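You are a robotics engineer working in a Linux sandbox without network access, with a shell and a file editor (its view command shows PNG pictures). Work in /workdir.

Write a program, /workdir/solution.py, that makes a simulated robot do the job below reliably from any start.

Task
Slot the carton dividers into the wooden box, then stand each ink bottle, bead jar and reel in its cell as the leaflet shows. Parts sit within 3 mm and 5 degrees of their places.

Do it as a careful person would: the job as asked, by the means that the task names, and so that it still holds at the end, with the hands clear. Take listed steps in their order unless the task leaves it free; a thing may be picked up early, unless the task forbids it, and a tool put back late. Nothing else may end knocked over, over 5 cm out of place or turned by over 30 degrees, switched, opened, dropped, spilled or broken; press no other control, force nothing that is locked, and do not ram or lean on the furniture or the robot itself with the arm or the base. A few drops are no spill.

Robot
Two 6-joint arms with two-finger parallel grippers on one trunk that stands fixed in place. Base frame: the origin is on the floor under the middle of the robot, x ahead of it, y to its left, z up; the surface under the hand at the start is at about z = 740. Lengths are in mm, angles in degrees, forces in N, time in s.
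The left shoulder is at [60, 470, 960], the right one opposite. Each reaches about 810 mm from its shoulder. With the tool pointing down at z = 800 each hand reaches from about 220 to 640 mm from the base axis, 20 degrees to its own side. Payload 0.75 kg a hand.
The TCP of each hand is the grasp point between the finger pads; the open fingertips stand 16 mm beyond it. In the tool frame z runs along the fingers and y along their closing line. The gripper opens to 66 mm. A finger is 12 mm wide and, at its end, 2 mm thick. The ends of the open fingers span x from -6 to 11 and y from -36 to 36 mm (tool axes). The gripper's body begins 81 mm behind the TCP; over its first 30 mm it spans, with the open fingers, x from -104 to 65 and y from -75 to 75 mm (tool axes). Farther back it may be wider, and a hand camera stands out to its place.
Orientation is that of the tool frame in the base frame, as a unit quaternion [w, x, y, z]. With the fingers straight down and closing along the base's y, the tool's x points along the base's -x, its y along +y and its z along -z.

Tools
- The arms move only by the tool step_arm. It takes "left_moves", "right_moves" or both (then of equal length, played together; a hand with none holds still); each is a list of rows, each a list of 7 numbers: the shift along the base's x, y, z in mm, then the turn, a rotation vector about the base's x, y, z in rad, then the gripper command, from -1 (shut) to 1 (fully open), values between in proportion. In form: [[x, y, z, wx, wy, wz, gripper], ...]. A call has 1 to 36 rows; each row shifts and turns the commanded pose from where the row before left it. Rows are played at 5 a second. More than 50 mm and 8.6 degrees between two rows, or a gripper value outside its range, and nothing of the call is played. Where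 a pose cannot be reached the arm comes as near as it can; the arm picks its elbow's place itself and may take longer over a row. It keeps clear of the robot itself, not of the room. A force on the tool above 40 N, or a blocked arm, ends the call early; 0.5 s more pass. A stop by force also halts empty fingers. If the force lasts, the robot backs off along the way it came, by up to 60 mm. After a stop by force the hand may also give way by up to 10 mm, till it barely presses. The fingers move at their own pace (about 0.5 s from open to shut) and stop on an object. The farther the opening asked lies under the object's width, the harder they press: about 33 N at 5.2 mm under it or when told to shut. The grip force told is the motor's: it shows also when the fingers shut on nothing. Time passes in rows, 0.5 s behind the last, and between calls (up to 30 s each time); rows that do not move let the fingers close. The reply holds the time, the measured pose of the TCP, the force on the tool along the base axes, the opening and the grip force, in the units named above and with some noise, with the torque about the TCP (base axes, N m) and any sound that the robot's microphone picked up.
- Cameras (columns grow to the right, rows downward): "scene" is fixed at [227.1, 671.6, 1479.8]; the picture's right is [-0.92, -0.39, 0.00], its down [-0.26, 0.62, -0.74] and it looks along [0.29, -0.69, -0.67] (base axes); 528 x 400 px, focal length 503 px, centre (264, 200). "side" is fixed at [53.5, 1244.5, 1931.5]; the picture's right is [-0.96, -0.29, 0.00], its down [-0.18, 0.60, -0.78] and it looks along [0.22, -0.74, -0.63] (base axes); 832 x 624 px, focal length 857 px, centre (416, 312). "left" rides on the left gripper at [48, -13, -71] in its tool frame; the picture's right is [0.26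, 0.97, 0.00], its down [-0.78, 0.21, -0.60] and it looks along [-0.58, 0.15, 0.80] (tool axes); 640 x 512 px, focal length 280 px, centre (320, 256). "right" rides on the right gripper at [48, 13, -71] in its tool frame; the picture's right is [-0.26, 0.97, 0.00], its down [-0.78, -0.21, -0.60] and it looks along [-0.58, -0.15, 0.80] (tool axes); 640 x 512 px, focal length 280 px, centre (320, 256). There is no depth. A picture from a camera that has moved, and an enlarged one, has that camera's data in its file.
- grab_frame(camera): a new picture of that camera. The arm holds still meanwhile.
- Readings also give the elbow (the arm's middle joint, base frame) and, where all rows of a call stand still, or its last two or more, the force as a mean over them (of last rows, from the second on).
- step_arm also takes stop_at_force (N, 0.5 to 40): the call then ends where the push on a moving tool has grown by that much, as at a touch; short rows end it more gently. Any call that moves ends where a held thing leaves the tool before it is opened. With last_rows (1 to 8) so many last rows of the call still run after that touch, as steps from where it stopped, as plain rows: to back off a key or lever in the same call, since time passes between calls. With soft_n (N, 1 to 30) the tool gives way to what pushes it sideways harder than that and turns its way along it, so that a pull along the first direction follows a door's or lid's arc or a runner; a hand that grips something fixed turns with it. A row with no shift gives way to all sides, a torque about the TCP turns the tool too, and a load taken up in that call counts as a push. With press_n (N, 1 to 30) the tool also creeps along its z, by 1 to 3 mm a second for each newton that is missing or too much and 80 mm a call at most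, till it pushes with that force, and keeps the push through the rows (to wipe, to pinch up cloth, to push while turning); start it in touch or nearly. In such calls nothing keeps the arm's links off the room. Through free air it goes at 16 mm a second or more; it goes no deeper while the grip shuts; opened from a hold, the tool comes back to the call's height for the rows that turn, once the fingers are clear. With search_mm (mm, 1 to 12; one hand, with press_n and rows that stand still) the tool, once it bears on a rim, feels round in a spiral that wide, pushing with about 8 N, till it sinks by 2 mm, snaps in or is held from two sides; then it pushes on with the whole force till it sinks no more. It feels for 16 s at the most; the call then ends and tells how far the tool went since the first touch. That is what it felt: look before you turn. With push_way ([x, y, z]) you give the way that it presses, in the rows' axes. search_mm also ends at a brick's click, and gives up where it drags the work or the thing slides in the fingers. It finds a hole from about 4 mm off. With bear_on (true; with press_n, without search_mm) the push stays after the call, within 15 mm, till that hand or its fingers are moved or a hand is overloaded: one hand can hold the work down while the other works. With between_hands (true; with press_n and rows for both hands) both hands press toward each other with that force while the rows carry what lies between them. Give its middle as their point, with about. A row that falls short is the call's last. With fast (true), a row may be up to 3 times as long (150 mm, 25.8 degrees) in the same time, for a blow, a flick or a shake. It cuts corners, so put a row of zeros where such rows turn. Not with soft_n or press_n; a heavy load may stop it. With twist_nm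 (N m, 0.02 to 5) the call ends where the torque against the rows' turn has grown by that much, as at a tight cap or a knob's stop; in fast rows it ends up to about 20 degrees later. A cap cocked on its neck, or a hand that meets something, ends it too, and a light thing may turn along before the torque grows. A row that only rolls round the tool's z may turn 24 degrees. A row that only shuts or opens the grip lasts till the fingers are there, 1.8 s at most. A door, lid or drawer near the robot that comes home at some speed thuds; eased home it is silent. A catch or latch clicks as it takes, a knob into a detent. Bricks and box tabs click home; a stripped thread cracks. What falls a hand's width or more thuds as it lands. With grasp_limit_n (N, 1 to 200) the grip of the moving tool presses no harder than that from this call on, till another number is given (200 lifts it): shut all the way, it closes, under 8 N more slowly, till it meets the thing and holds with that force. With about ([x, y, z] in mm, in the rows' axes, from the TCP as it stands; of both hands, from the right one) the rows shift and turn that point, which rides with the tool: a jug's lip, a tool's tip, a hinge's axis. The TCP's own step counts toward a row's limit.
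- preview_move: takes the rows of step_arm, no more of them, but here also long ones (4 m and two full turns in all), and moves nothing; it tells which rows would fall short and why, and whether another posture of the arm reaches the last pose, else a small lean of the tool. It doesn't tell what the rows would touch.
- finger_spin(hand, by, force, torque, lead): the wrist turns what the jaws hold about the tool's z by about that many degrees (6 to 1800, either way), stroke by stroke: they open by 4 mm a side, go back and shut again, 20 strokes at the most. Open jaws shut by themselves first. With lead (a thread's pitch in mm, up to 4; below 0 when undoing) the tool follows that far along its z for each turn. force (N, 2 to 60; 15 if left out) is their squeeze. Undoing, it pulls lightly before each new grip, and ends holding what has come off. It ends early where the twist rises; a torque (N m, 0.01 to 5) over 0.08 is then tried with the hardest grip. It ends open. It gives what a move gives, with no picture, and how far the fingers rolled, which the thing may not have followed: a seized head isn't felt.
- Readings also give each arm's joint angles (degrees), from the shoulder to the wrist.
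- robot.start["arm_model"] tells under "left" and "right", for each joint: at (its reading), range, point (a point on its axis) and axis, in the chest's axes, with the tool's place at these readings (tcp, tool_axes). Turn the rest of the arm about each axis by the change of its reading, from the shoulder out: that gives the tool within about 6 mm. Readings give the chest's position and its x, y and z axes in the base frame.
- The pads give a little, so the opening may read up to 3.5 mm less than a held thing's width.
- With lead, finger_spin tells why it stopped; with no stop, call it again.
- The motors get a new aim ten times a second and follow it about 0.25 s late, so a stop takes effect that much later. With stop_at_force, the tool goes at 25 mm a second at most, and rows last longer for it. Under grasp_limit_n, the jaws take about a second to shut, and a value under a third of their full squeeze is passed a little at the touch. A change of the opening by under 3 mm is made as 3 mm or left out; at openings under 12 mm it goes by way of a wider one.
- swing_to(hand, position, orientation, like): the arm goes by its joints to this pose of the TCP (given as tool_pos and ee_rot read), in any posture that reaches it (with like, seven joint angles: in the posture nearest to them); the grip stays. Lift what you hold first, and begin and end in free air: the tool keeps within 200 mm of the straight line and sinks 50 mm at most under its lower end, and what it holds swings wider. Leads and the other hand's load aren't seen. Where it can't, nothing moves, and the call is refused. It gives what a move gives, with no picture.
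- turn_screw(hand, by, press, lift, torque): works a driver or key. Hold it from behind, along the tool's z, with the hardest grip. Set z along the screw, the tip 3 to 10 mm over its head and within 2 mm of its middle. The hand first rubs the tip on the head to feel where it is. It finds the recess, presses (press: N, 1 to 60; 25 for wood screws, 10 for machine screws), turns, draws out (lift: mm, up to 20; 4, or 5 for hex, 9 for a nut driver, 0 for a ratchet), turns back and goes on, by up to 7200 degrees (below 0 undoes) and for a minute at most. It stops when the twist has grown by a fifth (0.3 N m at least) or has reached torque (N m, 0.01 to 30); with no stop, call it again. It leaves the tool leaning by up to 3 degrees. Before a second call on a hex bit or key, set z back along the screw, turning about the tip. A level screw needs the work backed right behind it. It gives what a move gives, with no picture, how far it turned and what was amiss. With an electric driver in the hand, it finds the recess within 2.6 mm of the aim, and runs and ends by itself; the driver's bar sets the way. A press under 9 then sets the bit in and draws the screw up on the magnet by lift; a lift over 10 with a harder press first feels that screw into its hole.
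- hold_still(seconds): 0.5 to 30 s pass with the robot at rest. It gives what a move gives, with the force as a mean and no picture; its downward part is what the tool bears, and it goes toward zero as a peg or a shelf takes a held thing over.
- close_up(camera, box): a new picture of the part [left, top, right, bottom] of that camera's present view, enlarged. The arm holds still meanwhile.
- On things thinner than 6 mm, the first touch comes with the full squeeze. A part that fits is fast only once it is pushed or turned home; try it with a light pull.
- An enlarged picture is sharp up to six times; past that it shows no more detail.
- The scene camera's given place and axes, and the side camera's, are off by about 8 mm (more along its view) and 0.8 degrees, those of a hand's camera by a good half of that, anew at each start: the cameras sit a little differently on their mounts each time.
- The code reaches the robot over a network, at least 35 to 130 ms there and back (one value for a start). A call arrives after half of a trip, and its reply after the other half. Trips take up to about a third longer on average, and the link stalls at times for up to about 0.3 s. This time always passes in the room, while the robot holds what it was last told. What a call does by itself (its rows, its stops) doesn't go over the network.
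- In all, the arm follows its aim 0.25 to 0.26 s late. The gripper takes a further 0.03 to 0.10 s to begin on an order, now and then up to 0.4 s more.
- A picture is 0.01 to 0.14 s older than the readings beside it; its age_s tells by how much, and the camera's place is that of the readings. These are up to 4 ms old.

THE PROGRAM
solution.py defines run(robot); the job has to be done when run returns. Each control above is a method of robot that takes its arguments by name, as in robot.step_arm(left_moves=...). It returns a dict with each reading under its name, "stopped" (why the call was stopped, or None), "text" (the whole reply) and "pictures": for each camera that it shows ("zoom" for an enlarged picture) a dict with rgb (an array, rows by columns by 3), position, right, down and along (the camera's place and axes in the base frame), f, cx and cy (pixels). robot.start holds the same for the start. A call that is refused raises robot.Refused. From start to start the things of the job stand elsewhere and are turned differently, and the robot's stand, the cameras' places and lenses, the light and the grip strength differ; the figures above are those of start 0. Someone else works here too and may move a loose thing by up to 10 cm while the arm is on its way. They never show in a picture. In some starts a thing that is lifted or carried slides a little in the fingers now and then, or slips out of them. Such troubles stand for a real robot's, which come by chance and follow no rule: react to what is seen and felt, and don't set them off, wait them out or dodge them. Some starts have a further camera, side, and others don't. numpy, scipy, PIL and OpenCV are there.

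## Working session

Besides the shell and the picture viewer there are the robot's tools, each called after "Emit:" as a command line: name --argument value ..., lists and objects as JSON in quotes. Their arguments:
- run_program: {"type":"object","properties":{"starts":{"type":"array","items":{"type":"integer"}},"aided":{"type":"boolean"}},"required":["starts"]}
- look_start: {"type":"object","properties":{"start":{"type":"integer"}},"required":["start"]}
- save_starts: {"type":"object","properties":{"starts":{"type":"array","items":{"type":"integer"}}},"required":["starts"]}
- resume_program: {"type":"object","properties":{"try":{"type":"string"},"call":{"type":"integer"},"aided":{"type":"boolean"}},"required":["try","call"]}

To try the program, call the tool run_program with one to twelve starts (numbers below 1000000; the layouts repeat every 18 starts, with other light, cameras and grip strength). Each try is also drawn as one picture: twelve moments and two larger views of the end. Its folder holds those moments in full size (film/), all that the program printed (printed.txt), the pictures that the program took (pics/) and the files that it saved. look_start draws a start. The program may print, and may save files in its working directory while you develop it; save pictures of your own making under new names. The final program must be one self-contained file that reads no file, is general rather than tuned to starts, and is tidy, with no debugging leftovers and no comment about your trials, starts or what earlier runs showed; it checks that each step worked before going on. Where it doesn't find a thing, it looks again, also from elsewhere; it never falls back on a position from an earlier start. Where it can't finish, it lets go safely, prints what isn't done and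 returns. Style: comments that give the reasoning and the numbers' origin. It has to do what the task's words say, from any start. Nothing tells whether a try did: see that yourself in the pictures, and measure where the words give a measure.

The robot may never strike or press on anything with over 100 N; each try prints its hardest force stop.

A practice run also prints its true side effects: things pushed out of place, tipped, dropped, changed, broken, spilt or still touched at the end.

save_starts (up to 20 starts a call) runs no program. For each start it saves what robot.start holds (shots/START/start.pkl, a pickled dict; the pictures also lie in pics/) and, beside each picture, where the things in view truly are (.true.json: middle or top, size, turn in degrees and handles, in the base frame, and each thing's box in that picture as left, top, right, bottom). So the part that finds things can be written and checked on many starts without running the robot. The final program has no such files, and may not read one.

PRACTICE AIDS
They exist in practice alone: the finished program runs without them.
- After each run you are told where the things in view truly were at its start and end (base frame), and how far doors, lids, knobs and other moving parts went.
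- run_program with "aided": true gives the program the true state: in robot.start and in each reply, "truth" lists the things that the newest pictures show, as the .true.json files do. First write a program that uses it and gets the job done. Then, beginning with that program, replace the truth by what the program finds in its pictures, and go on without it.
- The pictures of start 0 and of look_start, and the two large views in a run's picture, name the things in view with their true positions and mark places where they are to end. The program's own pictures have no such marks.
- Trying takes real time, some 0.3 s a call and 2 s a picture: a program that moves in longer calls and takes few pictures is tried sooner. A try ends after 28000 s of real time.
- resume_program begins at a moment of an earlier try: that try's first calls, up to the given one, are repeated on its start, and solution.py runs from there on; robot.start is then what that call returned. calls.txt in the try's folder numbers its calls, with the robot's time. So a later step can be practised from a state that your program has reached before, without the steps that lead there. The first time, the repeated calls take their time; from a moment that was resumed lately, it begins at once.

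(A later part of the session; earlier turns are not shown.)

```bash
cd /workdir && cat src/00_dev.py src/01_base.py src/03_arm.py
```

```text
import pickle, time  #DEV
LOG = []  #DEV
CLOCK = [0.0, 0]  #DEV
def note(kind, arm=None, **k):  #DEV
    if "reply" in k:  #DEV
        r = k.pop("reply"); CLOCK[0] = r.get("t", CLOCK[0]); odd = [l for l in r["text"].split("\n") if l and not l.startswith(("left_", "right_", "chest", "t:", "left joints", "right joints", "stops so far", "hardest press"))]  #DEV
        k.update(stopped=r["stopped"], text=odd); STOPS[0] += bool(r["stopped"])  #DEV
        if odd: print("   !!", CLOCK, odd)  #DEV
        if CLOCK[0] > 2500 or STOPS[0] > 6: raise Abort()  #DEV
    if arm is not None:  #DEV
        P = arm.pose; k.update(hand=arm.hand, q=arm.q.copy(), aim=arm.aim_q.copy(), p=P.p, R=P.R, opening=arm.opening, squeeze=arm.squeeze, force=arm.force, trim=arm.trim.copy(), mount=(arm.mount.p, arm.mount.R))  #DEV
    LOG.append(dict(kind=kind, t=CLOCK[0], call=CLOCK[1], **k))  #DEV
def say(*a):  #DEV
    import numpy as np  #DEV
    print("%.0f/%d p%d" % (CLOCK[0], CLOCK[1], NPIC[0]), *[(str(np.round(v, 2).tolist()).replace(",", "") if isinstance(v, (np.ndarray, float, np.floating)) else v) for v in a])  #DEV
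NPIC = [0]; STOPS = [0]  #DEV
class Abort(Exception): pass  #DEV
class Spy:  #DEV
    def __init__(s, robot): s.r = robot; s.start = robot.start; s.Refused = robot.Refused; s.truth = None  #DEV
    def __getattr__(s, n):  #DEV
        def f(**k):  #DEV
            CLOCK[1] += 1; r = getattr(s.r, n)(**k)  #DEV
            if n in ("grab_frame", "close_up"): NPIC[0] += 1  #DEV
            s.truth = r.get("truth") or s.truth  #DEV
            return r  #DEV
        return f  #DEV
def noteview(job, arm, v, **k):  #DEV
    S = job.scene; note("view", arm, n=NPIC[0], cam=(v.pose.p, v.pose.R), light=v.light, mat=(S.mat.p, S.mat.R), located=v.located, things=[t.pose and (t.pose.p, t.pose.R) for t in [S.box] + S.dividers + S.items], held=arm.held and arm.held.name, **k)  #DEV
def hopstr(h):  #DEV
    if h is None: return "NONE"  #DEV
    t = h.grasp.tool; return "%s%d%s x%d h%d>%s(%.1f)" % (h.arm.hand[0].upper(), round(np.arccos(-t.R[2, 2]) / DEG), "E" if abs(t.R[2, 1]) > .9 else "f" if t.R[1, 1] < 0 else "", t(PAD)[0], t(PAD)[2], "" if h.last else "%d,%d%s" % (*h.end.p[:2], "" if h.end.R[2, 2] > .5 else "L"), h.cost)  #DEV
def dump(): pickle.dump(LOG, open("log.pkl", "wb"))  #DEV
"""Slot the dividers into the supply box, then stand the bottles, jars and reels in their cells.

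The arms' readings are off by several degrees, so nothing is placed by them alone. Each hand picture is
fitted to the grid printed on the work mat, which tells where the hand truly is; the box, the parts and
the fingers are measured in the same pictures. The readings only bridge the way from one picture to the
next. Lengths are in mm and angles in rad, unless said otherwise.
"""
import itertools
from contextlib import contextmanager, suppress

import cv2
import numpy as np
from scipy.linalg import eigvalsh
from scipy.optimize import least_squares
from scipy.spatial.distance import cdist
from scipy.spatial.transform import Rotation

DEG = np.pi / 180
X, Y, Z = np.eye(3)

TABLE_Z = 740.0                     # from the robot's description
MAT_Z = 749.0                       # the mat is 9 mm thick
MAT_HALF = np.array([150.0, 380.0])
EASEL = (170.0, 200.0)              # the leaflet leans back from this far behind the mat's middle, this far to each side
RAGS = (-200.0, 70.0, 395.0)        # they lie off both ends of the mat: between these x, and beyond this y
GRID = 20.0                         # pitch of the mat's lines; every fifth from its middle is bold


class Failed(Exception):
    """A step did not work out."""


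def unit(v):
    return v / (np.linalg.norm(v, axis=-1, keepdims=True) + 1e-12)


def norm(v):
    return np.linalg.norm(v, axis=-1)


def dot(a, b):
    return (a * b).sum(-1)


def rot_x(a):
    c, s = np.cos(a), np.sin(a)
    return np.array([[1, 0, 0], [0, c, -s], [0, s, c]])


def rot_y(a):
    c, s = np.cos(a), np.sin(a)
    return np.array([[c, 0, s], [0, 1, 0], [-s, 0, c]])


def rot_z(a):
    c, s = np.cos(a), np.sin(a)
    return np.array([[c, -s, 0], [s, c, 0], [0, 0, 1]])


def rot(vector):
    return cv2.Rodrigues(np.asarray(vector, float))[0]


def rotvec(R):
    return Rotation.from_matrix(R).as_rotvec()


def turn_between(a, b):
    """The shortest rotation vector that takes one direction to another."""
    return unit(np.cross(a, b)) * np.arctan2(norm(np.cross(a, b)), a @ b)


def wrap(a):
    return (a + np.pi) % (2 * np.pi) - np.pi


class Pose:
    """A rigid frame: origin p, axes in the columns of R. Calling it maps its points outward."""

    def __init__(self, p=(0, 0, 0), R=np.eye(3)):
        self.p, self.R = np.array(p, float), R

    def __matmul__(self, other):
        return Pose(self.p + self.R @ other.p, self.R @ other.R)

    def __call__(self, points):
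        return np.asarray(points, float) @ self.R.T + self.p

    def local(self, points):
        return (points - self.p) @ self.R

    def inv(self):
        return Pose(-self.R.T @ self.p, self.R.T)

    def shifted(self, d):
        return Pose(self.p + d, self.R)

    def nudged(self, d):
        """Shifted by d[:3] and turned about its own origin by d[3:], both in the outer axes."""
        return Pose(self.p + d[:3], rot(d[3:]) @ self.R)

    def minus(self, other):
        """The nudge that takes the other pose to this one."""
        return np.r_[self.p - other.p, rotvec(self.R @ other.R.T)]


# ---------------------------------------------------------------- the arms

# Link lengths as in the arm model. The upper arm is cranked: 300 mm up and 59.55 mm ahead.
UPPER, CRANK, FORE, HAND = np.hypot(59.55, 300), np.arctan2(300, 59.55), 300.0, 199.74
STRAIGHT = np.pi / 2 - CRANK        # the elbow's reading when the arm is stretched
LINK_TO_TOOL = np.array([[0.0, 0, 1], [0, 1, 0], [-1, 0, 0]])
OPEN = 66.0
PAD = np.array([2.85, 0, 9.0])      # where the fingers bear on a thing: near their tips, as they toe in

# Joints in the order waist, shoulder, elbow, forearm roll, wrist, hand roll. A joint rests anywhere within
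# STICKS of where its aim would put it, and lands within about SCATTER when it does move.
STICKS = np.array([0.25, 0.70, 0.40, 0.06, 0.06, 0.12]) * DEG
SCATTER = np.array([0.08, 0.13, 0.15, 0.1, 0.1, 0.1]) * DEG
SAG = np.array([0, 0.095, 0.095, 0.6, 0.5, 0]) * DEG       # how far it hangs under its aim, per N m
RANGES = np.array([[-174.5, -103, 14, -174.5, -104, -174.5], [174.5, 69.8, 177, 174.5, 125.5, 174.5]]) * DEG

# A finger's corners: tool x, outward from half the opening, tool z. It is a wedge, and toes in by 6 degrees.
TIP_NEAR, TIP_FAR, TIP_OUTER = (7.74, -0.17, 15.4), (-2.04, -0.17, 15.4), (7.74, 2.04, 15.4)
ROOT_FAR, BACK_OUTER = (-24.05, 5.98, -45), (13.52, 15.14, -14)
FINGER_OUTLINE = along_lines([(TIP_NEAR, TIP_FAR), (TIP_FAR, ROOT_FAR), (TIP_OUTER, BACK_OUTER)], 1.25)
FINGER_HULL = np.array([TIP_NEAR, TIP_FAR, TIP_OUTER, (-2.04, 2.04, 15.4), ROOT_FAR, BACK_OUTER,
                        (-12.7, 15.1, -14), (21, 5, -45), (21, 27, -40), (-24, 27, -40),
                        (22, 6, -62), (22, 28, -62), (-24, 6, -62), (-24, 28, -62)])

# The gripper's body in the tool frame: rail, palm, the large camera housing, the hand camera.
BODY = np.array([[(-26, -50, -100), (26, 50, -62)], [(-26, -75, -104), (26, 75, -81)], [(-36, -45, -200), (36, 45, -100)],
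                 [(-111, -23, -140), (-30, 23, -92)], [(36, -24, -100), (65, 24, -68)]], float)


def on_finger(points, side, opening):
    return (np.asarray(points, float) + Y * opening / 2) * [1, side, 1]


def tool_axes(heading, lean, flipped=False):
    """Fingers down, their tips swung toward the heading by lean; the camera is behind them unless flipped."""
    return rot_z(heading) @ rot_y(-lean) @ np.diag([1.0, -1, -1] if flipped else [-1.0, 1, -1])


class Chain:
    """Kinematics of one arm."""

    def __init__(self, shoulder):
        self.shoulder = np.array(shoulder, float)

    def frames(self, q):
        """A point on each joint's axis, the axes, and the tool's pose."""
        waist = rot_z(q[0])
        elbow = self.shoulder + waist @ rot_y(q[1] - CRANK)[:, 0] * UPPER
        fore = waist @ rot_y(q[1] + q[2] - np.pi / 2) @ rot_x(q[3])
        wrist = elbow + fore[:, 0] * FORE
        R = fore @ rot_y(q[4]) @ rot_x(q[5]) @ LINK_TO_TOOL
        points = np.array([self.shoulder, self.shoulder, elbow, wrist, wrist, wrist])
        axes = np.array([Z, waist[:, 1], waist[:, 1], fore[:, 0], fore[:, 1], R[:, 2]])
        return points, axes, Pose(wrist + R[:, 2] * HAND, R)

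    def forward(self, q):
        return self.frames(q)[2]

    def jacobian(self, q, point=(0, 0, 0)):
        points, axes, tool = self.frames(q)
        return np.r_[np.cross(axes, tool(point) - points).T, axes.T]

    def load(self, q):
        """Gravity's torque on each joint in N m, with rough link masses: only its course matters."""
        points, axes, tool = self.frames(q)
        shoulder, elbow, wrist = points[1:4]
        torque = np.zeros(6)
        for kg, at, joints in ((0.8, 0.3 * shoulder + 0.7 * elbow, 2), (1.1, (elbow + wrist) / 2, 3),
                               (1.1, tool([-13, 0, -114]), 6)):
            lever = at - points[:joints]
            torque[:joints] += 9.81e-3 * kg * (lever[:, 0] * axes[:joints, 1] - lever[:, 1] * axes[:joints, 0])
        return torque

    def inverse(self, pose, near=None):
        """The joints for a pose or an array of poses, elbow up. Out of reach, the arm is all but stretched."""
        x, y, z = np.moveaxis(pose.R, -1, 0)
        w = pose.p - z * HAND - self.shoulder
        d = np.clip(norm(w), 50, UPPER + FORE - 1.5)
        waist, rise = np.arctan2(w[..., 1], w[..., 0]), np.arctan2(w[..., 2], norm(w[..., :2]))
        upper = rise + np.arccos((UPPER ** 2 + d * d - FORE ** 2) / (2 * UPPER * d))
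        fore = rise - np.arccos((FORE ** 2 + d * d - UPPER ** 2) / (2 * FORE * d))
        ahead = np.stack([np.cos(fore) * np.cos(waist), np.cos(fore) * np.sin(waist), np.sin(fore)], -1)
        side = np.stack([-np.sin(waist), np.cos(waist), 0 * waist], -1)
        q = np.stack([waist, CRANK - upper, STRAIGHT + upper - fore,
                      np.arctan2(dot(side, z), dot(np.cross(side, ahead), z)), np.arccos(np.clip(dot(ahead, z), -1, 1)),
                      np.arctan2(dot(ahead, y), -dot(ahead, x))], -1)
        return q if near is None else near + wrap(q - near)


class Arm:
    """One arm: what it reads, where it truly is, and moves that make up for its friction."""

    # Expected size of what makes the readings wrong: six joint zeros, six gives under load, the mat's place.
    ERRORS = np.r_[0.02, 0.03, 0.035, 0.04, 0.04, 0.04, 1e-6, 0.001, 0.003, 0.01, 0.01, 0.03, 25, 25, 3]
    TRUST = np.diag([1 / 0.7] * 3 + [1 / 0.003] * 3) ** 2       # with these fitted, the model is good to 0.7 mm

    def __init__(self, robot, hand):
        self.robot, self.hand, self.sign = robot, hand, (-1 if hand == "left" else 1)
        start = robot.start
        self.chain = Chain(np.add(start["chest position"], start["arm_model"][hand]["point"][1]))
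        self.read(start)
        told = self.chain.forward(self.q).inv() @ View(start["pictures"][hand]).told
        self.mount = Pose([48, 12.7 * self.sign, -70.8], told.R)
        self.errors, self.samples = np.zeros(len(self.ERRORS)), []
        self.rest, self.rest_at = np.zeros(6), self.q     # what the last picture adds to the model, and where
        self.trim = np.zeros(6)                           # learnt part of how far the joints hang off their aim
        self.aim_q, self.aim_known = self.q, False        # rows count from the aim, which no reading tells
        self.grip = OPEN
        self.held, self.width = None, 0.0                 # the thing in the fingers
        self.gripped, self.slid = Pose(), np.zeros(6)     # its pose in the tool when taken, and its shift since
        self.empty = 0.0                                  # what the opening reads when shut on nothing
        self.view, self.light = None, np.zeros(3)         # the last picture, until the arm moves on
        self.partner = None

    def read(self, reply):
        """Take the joints from a reply, sharpened by the tool's pose, which is told more finely."""
        j, s = np.radians(reply[self.hand + "_joint angles"]), self.sign
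        q = np.array([s * j[0], j[1], j[3], s * j[4], j[5], s * j[6]])
        told = Pose(reply[self.hand + "_tool_pos"], Rotation.from_quat(np.roll(reply[self.hand + "_ee_rot"], -1)).as_matrix())
        weight = np.array([1 / 0.07] * 3 + [1 / 0.0006] * 3)
        J = self.chain.jacobian(q) * weight[:, None]
        self.q = q + np.linalg.solve(J.T @ J + np.eye(6) / 0.0007 ** 2, J.T @ (weight * told.minus(self.chain.forward(q))))
        self.opening = reply[self.hand + "_gripper_width"]
        self.squeeze = reply[self.hand + "_finger_force"]  #DEV
        self.force = np.array(reply[self.hand + "_ft_force"], float)  #DEV

    # -- where the hand truly is

    def modelled(self, q, errors, load):
        return self.chain.forward(q + errors[:6] + errors[6:12] * load).shifted(errors[12:])

    def nearness(self, q):
        return np.exp(-(((q - self.rest_at) / [0.3, 0.5, 0.9, 0.9, 0.9, 1.2]) ** 2).sum())

    def true_pose(self, q):
        return self.modelled(q, self.errors, self.chain.load(q)).nudged(self.rest * self.nearness(q))

    @property
    def pose(self):
        return self.true_pose(self.q)

    @property
    def practised(self):
        """Four postures seen in pictures bring the model to within 3 mm or so."""
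        return len(self.samples) >= 4

    def hold_after(self, slid):
        return Pose(PAD).nudged(slid) @ Pose(-PAD) @ self.gripped

    @property
    def hold(self):
        """The held thing's pose in the tool."""
        return self.hold_after(self.slid)

    def rough_joints(self, pose):
        return self.chain.inverse(pose.shifted(-self.errors[12:])) - self.errors[:6]

    def actual_joints(self, pose):
        """The angles that the end stops go by. Near full stretch they are up to 5 degrees off the readings,
        which agree best with the pictures in the middle of the arm's reach."""
        q = self.chain.inverse(Pose(self.chain.shoulder + [400, 0, -100], tool_axes(0, 0)))
        return self.chain.inverse(pose.shifted(self.chain.forward(q).p - self.modelled(q, self.errors, self.chain.load(q)).p))

    def joints(self, pose, near=None):
        """The readings at which the hand truly has this pose."""
        q = self.rough_joints(pose)
        q = q if near is None else near + wrap(q - near)
        plain = pose.nudged(-self.rest * self.nearness(q)).shifted(-self.errors[12:])
        return self.chain.inverse(plain, q) - self.errors[:6] - self.errors[6:12] * self.chain.load(q)

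    def blend(self, expected, seen, info):
        return expected.nudged(np.linalg.solve(info + self.TRUST, info @ seen.minus(expected)))

    def learn(self, camera, info):
        """Take in a picture's true camera pose: refit the model at a new posture, keep the rest as local."""
        if all(np.abs(self.q - s[0]).max() > 12 * DEG for s in self.samples) and len(self.samples) < 40:
            # The picture's and the model's errors add up. A strip of grid leaves some directions wholly open.
            sizes, directions = np.linalg.eigh(self.TRUST - self.TRUST @ np.linalg.solve(self.TRUST + info, self.TRUST))
            weight = (directions * np.sqrt(sizes.clip(0))).T
            self.samples.append((self.q, self.chain.load(self.q), camera, weight))

            def misses(e):
                return np.concatenate([e] + [w @ seen.minus(self.modelled(q, e * self.ERRORS, load) @ self.mount)
                                             for q, load, seen, w in self.samples])
            self.errors = self.ERRORS * least_squares(misses, self.errors / self.ERRORS, loss="soft_l1", f_scale=2,
                                                      max_nfev=30 if len(self.samples) < 5 else 3).x
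            self.rest = np.zeros(6)
        camera = self.blend(self.pose @ self.mount, camera, info)
        self.rest = (camera @ self.mount.inv()).minus(self.modelled(self.q, self.errors, self.chain.load(self.q)))
        self.rest_at = self.q
        return camera

    def picture(self):
        view = View(self.robot.grab_frame(camera=self.hand)["pictures"][self.hand])
        view.pose, view.opening = self.mount, self.opening
        self.hide_fingers(view)
        view.pose = self.pose @ self.mount
        return view

    def close_up(self, points, margin=14):
        """An enlarged picture around the points, from where the last whole picture was taken."""
        whole = self.view
        uv, size = whole.px(points), np.array(whole.hidden.shape[::-1])
        half = size / 2 * np.clip(((np.ptp(uv, axis=0) + 2 * margin) / size).max(), 1 / 5, 1)
        middle = np.clip((uv.min(0) + uv.max(0)) / 2, half, size - half)
        box = [int(round(v)) for v in np.r_[middle - half, middle + half]]
        view = View(self.robot.close_up(camera=self.hand, box=box)["pictures"]["zoom"])
        view.pose, view.opening = self.mount, self.opening
        self.hide_fingers(view)
        view.pose, view.light, view.located = whole.pose @ whole.told.inv() @ view.told, whole.light, whole.located
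        return view

    def hide_fingers(self, view):
        for side in (-1, 1):
            view.paint(view.hidden, on_finger(FINGER_HULL, side, self.opening))
        view.hidden = cv2.dilate(view.hidden, np.ones((7, 7)), iterations=round(view.f / 280))

    def measure_mount(self, views):
        """Where the camera sits on the hand, from the fingers' outlines at different openings."""
        told = self.mount

        def outline(x, view):
            points, ways = FINGER_OUTLINE
            sides = np.repeat([-1, 1], len(points))
            camera = start.nudged(x)
            back = told @ camera.inv()
            inner_shows = view.opening / 2 - sides * camera.p[1] > 8
            return (back(np.concatenate([on_finger(points, s, view.opening) for s in (-1, 1)])),
                    np.concatenate([on_finger(ways, s, 0) for s in (-1, 1)]) @ back.R.T,
                    inner_shows | np.tile(points[:, 0] > TIP_NEAR[0], 2))

        def contrast(shift):
            total = 0
            for view, red in zip(views, reds):
                points, ways, facing = outline(np.r_[shift, 0, 0, 0], view)
                uv, normal = image_normals(view, points[facing], ways[facing])
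                total += np.minimum(np.abs(np.subtract(*sample(red, np.stack([uv + 3 * normal, uv - 3 * normal])))), 0.5).mean()
            return total
        start, reds = told, [blur(v.log[..., 0], 1) for v in views]
        for view in views:
            view.pose, view.hidden = told, np.zeros_like(view.hidden)
        start = told.shifted(max(itertools.product(np.arange(-12.5, 13, 2.5), repeat=3), key=contrast))
        fit = fit_edges(outline, [3, 3, 3, 0.005, 0.005, 0.005], views, (8, 4, 2, 2))
        if fit.share > 0.6:
            self.mount = start.nudged(fit.x)
        return fit.share > 0.6

    # -- moving

    def hang(self, q):
        return SAG * self.chain.load(q) + self.trim

    def renew_aim(self):
        """Tell the robot outright to stay where it is. If it refuses, that is still the best guess of its aim."""
        self.trim = np.clip(self.trim, -0.4 * DEG, 0.4 * DEG)       # more than that was making up for a wrong aim
        self.aim_q = q = np.clip(self.q - self.hang(self.q), *RANGES)
        pose, s = self.chain.forward(q), self.sign
        with suppress(self.robot.Refused):
            reply = self.robot.swing_to(hand=self.hand, position=pose.p.tolist(),
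                                        orientation=np.roll(Rotation.from_matrix(pose.R).as_quat(), 1).tolist(),
                                        like=np.degrees([s * q[0], q[1], 0, q[2], s * q[3], q[4], s * q[5]]).tolist())
            self.read(reply)
            note("swing", self, reply=reply)  #DEV
            self.aim_known = not reply["stopped"]

    def play(self, aims, grips):
        """Send joint aims and openings, one a row. Gives what went wrong, if anything did."""
        self.view = None
        for first in range(0, len(aims), 36):
            sent = np.clip(aims[first:first + 36], *RANGES)
            poses = [self.chain.forward(q) for q in [self.aim_q, *sent]]
            rows = [[*pose.minus(before).tolist(), float(np.clip(2 * grip / OPEN - 1, -1, 1))]
                    for before, pose, grip in zip(poses, poses[1:], grips[first:])]
            reply = self.robot.step_arm(**{self.hand + "_moves": rows})
            self.aim_q, self.grip = sent[-1], grips[first + len(rows) - 1]
            self.read(reply)
            self.partner.read(reply)
            note("play", self, reply=reply, rows=len(rows))  #DEV
            if reply["stopped"] or "out of reach" in reply["text"]:     # either way, the robot has changed its aims
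                self.aim_known = self.partner.aim_known = False
                self.renew_aim()
                return str(reply["stopped"] or "out of reach")
        return None

    def follow(self, path, moving=True, opening=None, touching=False):
        """Go through these joint readings, with each aim ahead by as much as the joint sticks."""
        if not self.aim_known:
            self.renew_aim()
        begin, last, way, aims = self.q, self.q, np.zeros(6), []
        for q in path:
            way = np.where(np.abs(q - last) > 1e-5, np.sign(q - last), way) * moving
            aims += self.between(aims[-1] if aims else self.aim_q, q - self.hang(q) + way * STICKS, 48, 8.3 * DEG)
            last = q
        long_way = norm(self.chain.forward(last).p - self.chain.forward(begin).p) > 25
        rest = 2 if opening not in (None, self.grip) else int(long_way)
        stopped = self.play(aims + aims[-1:] * rest, [self.grip] * len(aims) + [opening or self.grip] * rest)
        if not stopped and not touching:
            # A joint that has slid shows where the middle of its play lies; one that stuck shows a limit.
            miss, slid = self.q - last, way * (self.q - begin) > 0.06 * DEG
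            note("miss", self, miss=miss)  #DEV
            share = np.where(slid, 0.5, np.where(way != 0, 0.8, 0.3))
            self.trim = np.clip(self.trim + share * np.clip(miss, -DEG, DEG), -1.8 * DEG, 1.8 * DEG)
            if np.abs(miss).max() > 5 * DEG:        # twice what friction and lag explain
                self.aim_known = False
                return "it did not arrive"
        return stopped

    def between(self, a, b, mm, rad):
        """Even steps in the joints from a to b, none longer for the tool than given."""
        n = int(np.abs(b - a).max() / (12 * DEG)) + 1
        while True:
            path = [a + (b - a) * t for t in np.linspace(0, 1, n + 1)]
            poses = [self.chain.forward(q) for q in path]
            steps = np.array([p.minus(o) for o, p in zip(poses, poses[1:])])
            worst = max(norm(steps[:, :3]).max() / mm, norm(steps[:, 3:]).max() / rad)
            if worst <= 1:
                return path[1:]
            n = max(n + 1, int(np.ceil(n * worst)))

    def straight(self, begin, q, end, mm):
        """Joint readings along the straight way between two true poses."""
        d, path = end.minus(begin), []
        n = int(np.ceil(max(norm(d[:3]) / mm, norm(d[3:]) / (6 * DEG), 1e-3)))
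        for t in np.linspace(0, 1, n + 1)[1:]:
            q = self.joints(begin.nudged(d * t), q)
            path.append(q)
        return path

    def line(self, goal, mm=12.0, **options):
        """Straight to a true pose, by mm a row. A joint that has next to nothing to do stays stuck."""
        path = self.straight(self.pose, self.q, goal, mm)
        return self.follow(path, np.abs(np.array(path) - self.q).max(0) > 0.6 * SCATTER, **options)

    def through(self, goals, mm):
        """Straight from goal to goal, where the tool may touch something: what it then misses is not learnt."""
        path, pose = [self.q], self.pose
        for goal in goals:
            path += self.straight(pose, path[-1], goal, mm)
            pose = goal
        return self.follow(path[1:], np.abs(np.array(path) - self.q).max(0) > 0.6 * SCATTER, touching=True)

    def miss(self, goal, point):
        """Shift of a point of the tool, and turn, that are still lacking."""
        pose = self.pose
        return np.r_[goal(point) - pose(point), rotvec(goal.R @ pose.R.T)]

    def nudge(self, goal, within, point):
        """One small correction, by those joints that serve best: a heavy one that moves adds its scatter."""
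        J, miss, plans = self.chain.jacobian(self.q, point) / within[:, None], self.miss(goal, point) / within, []
        for heavy in itertools.product((0, 1), repeat=3):
            moving = np.array(heavy + (1, 1, 1))
            A = J * moving
            step = np.linalg.solve(A.T @ A + np.eye(6) / (8 * DEG) ** 2, A.T @ miss)
            plans.append((((A @ step - miss) ** 2).sum() + ((A * SCATTER) ** 2).sum(), step))
        return self.follow([self.q + min(plans, key=lambda plan: plan[0])[1]])

    def set_grip(self, *openings):
        """Work the fingers, with the heavy joints' aims in the middle of their play, where they stay put."""
        if not self.aim_known:
            self.renew_aim()
        q = self.aim_q + (STICKS > 0.2 * DEG) * np.clip(self.q - self.hang(self.q) - self.aim_q, -2 * DEG, 2 * DEG)
        return self.play([q] * (len(openings) + 1), [openings[0], *openings])


def limits(flat, height, tilt, yaw=None):
    """Limits for settle: mm sideways and in height, degrees of tilt and of yaw."""
    return np.array([flat, flat, height, tilt * DEG, tilt * DEG, (yaw or tilt) * DEG])
```

```bash
cd /workdir && cat src/06_plan.py
```

```text
# ---------------------------------------------------------------- planning

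CRUISE = MAT_Z + FLOOR + 58 + 20    # nothing travels lower than 20 mm over a bottle in the box
GAPE = 7.0                          # room between each finger and the thing it is about to take
LET_GO = 3.5                        # and the thing that it has let go
PLATE = np.array([180.0, 833.0])    # x of the front and z of the top of the plate that the arms stand on
REGRASP, HAND_OVER = 6.0, 3.0       # what one more pick and place, or a change of hands, weighs against a poor posture

# Points all over the gripper's body and over one finger.
BODY_POINTS = np.concatenate([list(itertools.product(*[np.linspace(a, b, int((b - a) / 22) + 2) for a, b in block.T]))
                              for block in BODY])
_back = np.array([0, 3, 6, 10, 14, 19, 25, 32, 40, 50, 62.0])      # from the fingertip
FINGER_POINTS = np.concatenate([
    np.c_[np.maximum(-2.04 - 0.364 * _back, -24) * (1 - t) + (7.74 + 0.197 * _back) * t, y, 15.4 - _back]
    for t in (0, 0.33, 0.67, 1) for y in (0.102 * _back, 2.04 + 0.446 * _back)])


def finger_points(opening):
    return np.concatenate([on_finger(FINGER_POINTS, side, opening) for side in (-1, 1)])


def beyond(value, easy, limit):
    """A cost that is 0 up to the easy value, 4 at the limit, and infinite past it."""
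    t = np.clip((value - easy) / (limit - easy), 0, None)
    return np.where(t > 1, np.inf, 4 * t * t)


def posture_cost(arm, tool):
    """Keeps off the joints' ends, and off a stretched arm and a straight wrist, where the arm is erratic."""
    q, actual = (np.moveaxis(joints(tool), -1, 0) / DEG for joints in (arm.rough_joints, arm.actual_joints))
    shoulder = np.maximum(q[1], actual[1])      # it can be sent to 70 degrees and sags on; its end stop is at 72
    return (np.maximum(beyond(q[2] - STRAIGHT / DEG, 42, 16), 1.1 * beyond(shoulder, 55, 70.8)) + beyond(q[2], 140, 165)
            + beyond(np.abs(q[3]), 80, 150) + 1.5 * beyond(q[4], 35, 8) + beyond(q[4], 105, 123)
            + beyond(np.abs(q[5]), 160, 172))


def plate_cost(arm, q):
    """Reckoned by the readings, which put the gripper's body up to 25 mm from where it is."""
    return beyond(norm((arm.chain.forward(q)(BODY_POINTS)[:, ::2] - PLATE).clip(0)).min(), 55, 28)


def room_cost(scene, arm, tool, opening, *but):
    """How tight it is around the hand."""
    fingers, body = tool(finger_points(opening)), tool(BODY_POINTS)
    return (beyond(scene.distance(fingers, *but).min(), 7, 1.5) + beyond(scene.over_ground(fingers).min(), 5, 1.5)
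            + beyond(np.min([scene.distance(body, *but), scene.over_ground(body), scene.off_clutter(body)]), 22, 3)
            + plate_cost(arm, arm.rough_joints(tool)))


def arm_balls(arm, q):
    """Middles and radii of balls that cover the forearm, the hand and what it holds."""
    joints, tool = arm.chain.frames(q + arm.errors[:6])[0] + arm.errors[12:], arm.true_pose(q)
    hand = np.r_[BODY_POINTS, finger_points(arm.opening)[::5]]
    if arm.held:
        hand = np.r_[hand, arm.hold(arm.held.skin)]
    return np.r_[np.linspace(joints[2], joints[3], 8), tool(hand)], np.r_[np.full(8, 45), np.full(len(hand), 3)]


def gap_between(balls, others):
    return (cdist(balls[0], others[0]) - balls[1][:, None] - others[1]).min()


class Grasp:
    """The tool's pose in a thing's frame, the thing's width there, and a cost for its drawbacks."""

    def __init__(self, tool, width, cost=0.0):
        self.tool, self.width, self.cost = tool, width, cost


def grasps_of(thing):
    def grasp(point, lean, flipped, width, cost, axes=np.eye(3), short=0):
        # The camera looks 37 degrees ahead of the fingers, so a flipped, leaning hand sees from above.
        R = axes @ tool_axes(0, lean * DEG, flipped)
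        poor_view = ((min(lean, 50) - 10) / 40) ** 2 if flipped else (min(lean, 50) / 45) ** 2
        return Grasp(Pose(point - R @ (PAD + short * Z), R), width, cost + poor_view + short)
    if isinstance(thing, Divider):
        # Between the slots, and 5 mm under the top edge, so that the tips stay over the rack's blocks.
        # The very end, from the side, is the last resort for taking it over.
        return ([grasp([x, 0, CARD_HEIGHT - 5], lean, flipped, CARD, (x / 50) ** 2)
                 for x in np.r_[thing.slots[0] - 19, thing.slots[:-1] + PITCH / 2, thing.slots[-1] + 19]
                 for lean in range(0, 46, 5) for flipped in (False, True)]
                + [grasp([8 - thing.half, 0, CARD_HEIGHT / 2], lean, False, CARD, 2 * REGRASP) for lean in (45, 55, 65)])
    top, body = 2 * thing.drums[-1][0], 2 * thing.radius
    return ([grasp(Z * (thing.height - (7.5 if thing.kind == "bottle" else 11)), lean, flipped, top, 0)
             for lean in range(0, 61, 4) for flipped in (False, True)]
            + [grasp(Z * (thing.height - 4), lean, False, top, 1) for lean in range(40, 65, 3)]
            + [grasp(Z * 26, lean, flipped, body, 1.5) for lean in [*range(36, 60, 4), *range(60, 141, 10)] for flipped in (False, True)]
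            # Of one that has fallen into a cell, only an end may stick out.
            + [grasp(Z * height, lean, flipped, width, REGRASP) for flipped in (False, True)
               for height, width, leans in ((thing.height - 8, top, range(70, 131, 10)), (10, body, range(60, 181, 10))) for lean in leans]
            # Of one that lies at arm's length, only the near end may be in reach of the fingertips.
            + [grasp(Z * height, lean, lean < 90, width, 2 * REGRASP, short=short) for slope in range(35, 48, 2) for short in (3, 7)
               for height, width, lean in ((thing.height - 6, top, slope), (6, body, 180 - slope))]
            # One that lies crosswise there, or along a wall, can only be taken by its two ends.
            + [grasp(thing.middle, lean, False, thing.height, REGRASP, rot_y(-np.pi / 2) @ rot_z(side * np.pi / 2), short)
               for short, leans in ((0, range(0, 55, 3)), (9, range(42, 55, 3))) for lean in leans for side in (-1, 1)])


class Place:
    """A pose for a thing, with the cost of each arm, spin of the thing and grasp for holding it there."""

    def __init__(self, pose, cost=0.0, gape=GAPE, other_hand=None):
        self.pose, self.cost, self.gape, self.other_hand = pose, cost, gape, other_hand

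    def tabulate(self, scene, arms, thing, grasps):
        self.scene, self.arms, self.thing, self.grasps = scene, arms, thing, grasps
        lies = abs(self.pose.R[2, 2]) < 0.5
        step = 180 if isinstance(thing, Divider) else 10 if lies else 6
        self.axes = np.array([self.pose.R @ rot_z(spin * DEG) for spin in range(0, 360, step)])
        # The hand comes straight down, so the fingers have to close along a line that is about level.
        roll = np.abs(np.arcsin(self.axes[:, 2, 1])) / DEG
        usable = (roll < 21) & (self.axes[:, 2, 0] < 0.9) | (np.arange(len(roll)) == 0)
        self.axes, roll = self.axes[usable], roll[usable]
        self.tools = Pose(self.pose.p + np.einsum("sij,gj->sgi", self.axes, [g.tool.p for g in grasps]),
                          self.axes[:, None] @ np.array([g.tool.R for g in grasps]))
        self.table = np.array([np.maximum(*[posture_cost(arm, self.tools.shifted(Z * z)) for z in (0, 60)]) for arm in arms])
        self.table[:, self.tools.R[..., 2, 2] > -0.4] = np.inf
        # Held far from its middle, a lying item may swivel in the fingers.
        self.table += (roll[:, None] / 12) ** 2 + [9 * lies * (abs(g.tool(PAD)[2] - 26) > 6) for g in grasps]
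        self.checked = ~np.isfinite(self.table)

    def tool(self, spin, grasp):
        return Pose(self.tools.p[spin, grasp], self.tools.R[spin, grasp])

    def check(self, arm, grasp):
        """Room is dear to work out, so it is only added where a plan leads. Tells whether it was all in."""
        costs, was_in = self.table[arm, :, grasp], True
        while not self.checked[arm, costs.argmin(), grasp]:
            spin, was_in = costs.argmin(), False
            with self.scene.supposing({self.scene.gripper: self.other_hand}):
                costs[spin] += room_cost(self.scene, self.arms[arm], self.tool(spin, grasp),
                                         self.grasps[grasp].width + 2 * self.gape, self.thing)
            self.checked[arm, spin, grasp] = True
        return was_in

    def best(self, arm, grasp):
        return Pose(self.pose.p, self.axes[self.table[arm, :, grasp].argmin()])


class Meeting(Place):
    """In the air between the shoulders. The hand that brings a divider there should keep to its own side."""

    def __init__(self, scene, arm, cost=0.0):
        super().__init__(Pose([scene.mat.p[0] - 100, arm.errors[13], CRUISE + 45], rot_z(np.pi / 2)), cost)
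        self.across = arm.sign * Y

    def tabulate(self, scene, arms, thing, grasps):
        super().tabulate(scene, arms, thing, grasps)
        over = (self.tools.p - self.pose.p) @ self.across + (self.across @ self.tools.R @ BODY_POINTS.T).max(-1)
        self.table += np.clip(over + 30, 0, None) / 12


class Hop:
    """One pick and place: the thing's pose at both ends, spun as the grasp needs it, and the whole plan's cost."""

    def __init__(self, arm, grasp, gape, start, end, last, cost):
        self.arm, self.grasp, self.gape = arm, grasp, gape
        self.start, self.end, self.last, self.cost = start, end, last, cost


def cost_of(hop):
    return hop.cost if hop else np.inf


def resting_places(scene, item, clear_of=None):
    """Free spots to put an item down between two grasps: on the mat, or on the bare table in front of it."""
    spots = scene.mat(list(itertools.product(range(-230, 71, 10), range(-320, 321, 10), [0])))
    spots[:, 2] = scene.ground(spots)
    room = scene.distance(spots + 4 * Z, item, most=70.0)
    room = np.minimum(room, np.minimum(np.abs(scene.off_mat(spots)) * 1.5, 70))
    cost = beyond(room, 65, 32) / 2 + 0.7 * (scene.off_mat(spots) > 0) + np.abs(spots[:, 1]) / 1000
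    if clear_of:
        cost += 3 * beyond(norm(spots - clear_of.centre), 240, 180)     # a leaning hand reaches 180 mm back
    places, beds = [], []
    while np.isfinite(cost.min()) and len(places) < 16 + 12 * len(beds):
        best = cost.argmin()
        places.append(Place(Pose(spots[best]), cost[best]))
        side = np.sign(spots[best, 1])
        if not item.stands and room[best] > 50 and beds.count(side) < 3:        # it may be laid down again, turned
            beds.append(side)
            places += [Place(Pose(spots[best] + Z * item.radius - R @ item.middle, R), cost[best] + 1)
                       for R in map(tipped, range(0, 360, 30))]
        cost[norm(spots - spots[best]) < 65] = np.inf
    return places


def cheapest_hop(scene, arms, thing, places, direct=True):
    """The first hop on the cheapest way from the first place to the last, or None."""
    holder = next((arm for arm in arms if arm.held is thing), None)
    grasps = grasps_of(thing) + ([Grasp(holder.hold.inv(), holder.width)] if holder else [])
    for place in places:
        place.tabulate(scene, arms, thing, grasps)
    if holder:
        places[0].table[:], places[0].checked[:] = np.inf, True
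        places[0].table[arms.index(holder), 0, -1] = 0
    own, stay = np.tile([g.cost for g in grasps], len(arms)), np.array([p.cost + REGRASP for p in places])
    costs = np.array([p.table.min(1).ravel() for p in places])
    hops = (costs[:, None] + costs + own).min(2)
    while True:
        hops[0, -1] = hops[0, -1] if direct else np.inf
        to_go = np.r_[np.full(len(places) - 1, np.inf), 0]
        for _ in range(4):
            to_go[:-1] = (hops + stay + to_go)[:-1, 1:].min(1)
        if not np.isfinite(to_go[0]):
            return None
        way, here, changed = [], 0, set()
        while here < len(places) - 1:
            there = 1 + (hops[here] + stay + to_go)[1:].argmin()
            arm, grasp = divmod((costs[here] + costs[there] + own).argmin(), len(grasps))
            changed |= {i for i in (here, there) if not places[i].check(arm, grasp)}
            way.append((arm, grasp, there))
            here = there
        if not changed:
            arm, grasp, there = way[0]
            return Hop(arms[arm], grasps[grasp], places[0].gape, places[0].best(arm, grasp),
                       places[there].best(arm, grasp), len(way) == 1, to_go[0] - REGRASP)
        for i in changed:
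            costs[i] = places[i].table.min(1).ravel()
            hops[i] = hops[:, i] = (costs[i] + costs + own).min(1)


def here_and_home(scene, part):
    return (Place(part.pose, gape=LET_GO if scene.in_box(part.centre) else GAPE),
            Place(scene.box.pose @ part.home, gape=LET_GO))


def plan_item(scene, arms, item, direct=True, clear_of=None):
    """The next hop toward the item's cell: straight there if that is easy, else by way of resting places."""
    here, home = here_and_home(scene, item)
    if direct and scene.distance(home.pose([item.middle]), item)[0] < item.radius:      # another has fallen in there
        return None
    hop = cheapest_hop(scene, arms, item, [here, home]) if direct else None
    if cost_of(hop) > REGRASP:
        hop = cheapest_hop(scene, arms, item, [here, *resting_places(scene, item, clear_of), home], direct)
    return hop


def plan_making_room(scene, arms, item, direct, cost):
    """One of the fewest neighbours without which the item costs much less, and the hop that puts it aside; or None."""
    def helps(gone):
        with scene.supposing({other: aside[other].end for other in gone}):
            return cost_of(plan_item(scene, arms, item, direct)) + 2 * REGRASP < cost
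    near = sorted((other for other in scene.items if other is not item and other.pose),
                  key=lambda other: -norm(other.centre - item.centre))[-8:]
    aside = {other: plan_item(scene, arms, other, False, item) for other in near}
    gone = [other for other in near if aside[other]]
    if not helps(gone):
        return None
    for other in sorted(gone, key=lambda other: scene.error(other) > IN_CELL):      # rather leave placed and far ones
        if helps(set(gone) - {other}):
            gone.remove(other)
    return gone[-1], aside[gone[-1]]


def plan_taking_over(scene, taker, divider, pose, other_hand):
    """To slot it in or, if this arm can't, to hand it back for a better grip."""
    here, home = Place(pose, other_hand=other_hand), here_and_home(scene, divider)[1]
    return (cheapest_hop(scene, [taker], divider, [here, home])
            or cheapest_hop(scene, [taker], divider, [here, Meeting(scene, taker, 4 * REGRASP)]))


def plan_divider(scene, arms, divider):
    """Straight to its grooves or, where one arm can't well reach both them and the divider, to the other hand."""
    here, home = here_and_home(scene, divider)
    best = cheapest_hop(scene, arms, divider, [here, home])
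    for giver in arms:
        if cost_of(best) > HAND_OVER and giver.partner.held is not divider:
            hop = cheapest_hop(scene, [giver], divider, [here, Meeting(scene, giver)])
            if hop:
                # Only slotting it in needs a good posture: the way to the meeting counts for little.
                onward = plan_taking_over(scene, giver.partner, divider, hop.end, hop.end @ hop.grasp.tool)
                hop.last, hop.cost = False, HAND_OVER + hop.cost / 4 + cost_of(onward)
                best = hop if hop.cost < cost_of(best) else best
    return best


def viewpoints(scene, arm, target, distance, tilt=20, turn=0):
    """Tool poses that show the target in the free upper part of the picture, and the grid too; best first."""
    found, toward = [], target - arm.chain.shoulder
    for swing, lean in itertools.product(range(-90, 91, 15), range(-20, 45, 8)):
        R = tool_axes(np.arctan2(toward[1], toward[0]) + (turn + swing) * DEG * arm.sign, lean * DEG)
        sight = R @ arm.mount.R @ unit(np.array([0, -0.45, 1]))
        tool = Pose(target - sight * distance - R @ arm.mount.p, R)
        grid = (tool @ arm.mount).local(scene.mat(GRID_AT[::5]))
        x, y = (grid[:, :2] / grid[:, 2:].clip(1)).T
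        seen = (grid[:, 2] < 450) & (np.abs(y) < 0.9) & (np.abs(x) < np.where(y < -0.3, 1.1, 0.35))
        cost = (posture_cost(arm, tool) + ((np.arccos(-sight[2]) / DEG - tilt) / 20) ** 2 + (swing / 40) ** 2
                + beyond(seen.sum(), 35, 4) + beyond(tool(BODY_POINTS)[:, 2].min(), CRUISE + 20, CRUISE))
        if np.isfinite(cost) and tool.p[2] > CRUISE + 16 and plate_cost(arm, arm.rough_joints(tool)) < 1:
            found.append((cost, tool))
    return [tool for _, tool in sorted(found, key=lambda f: f[0])]
```

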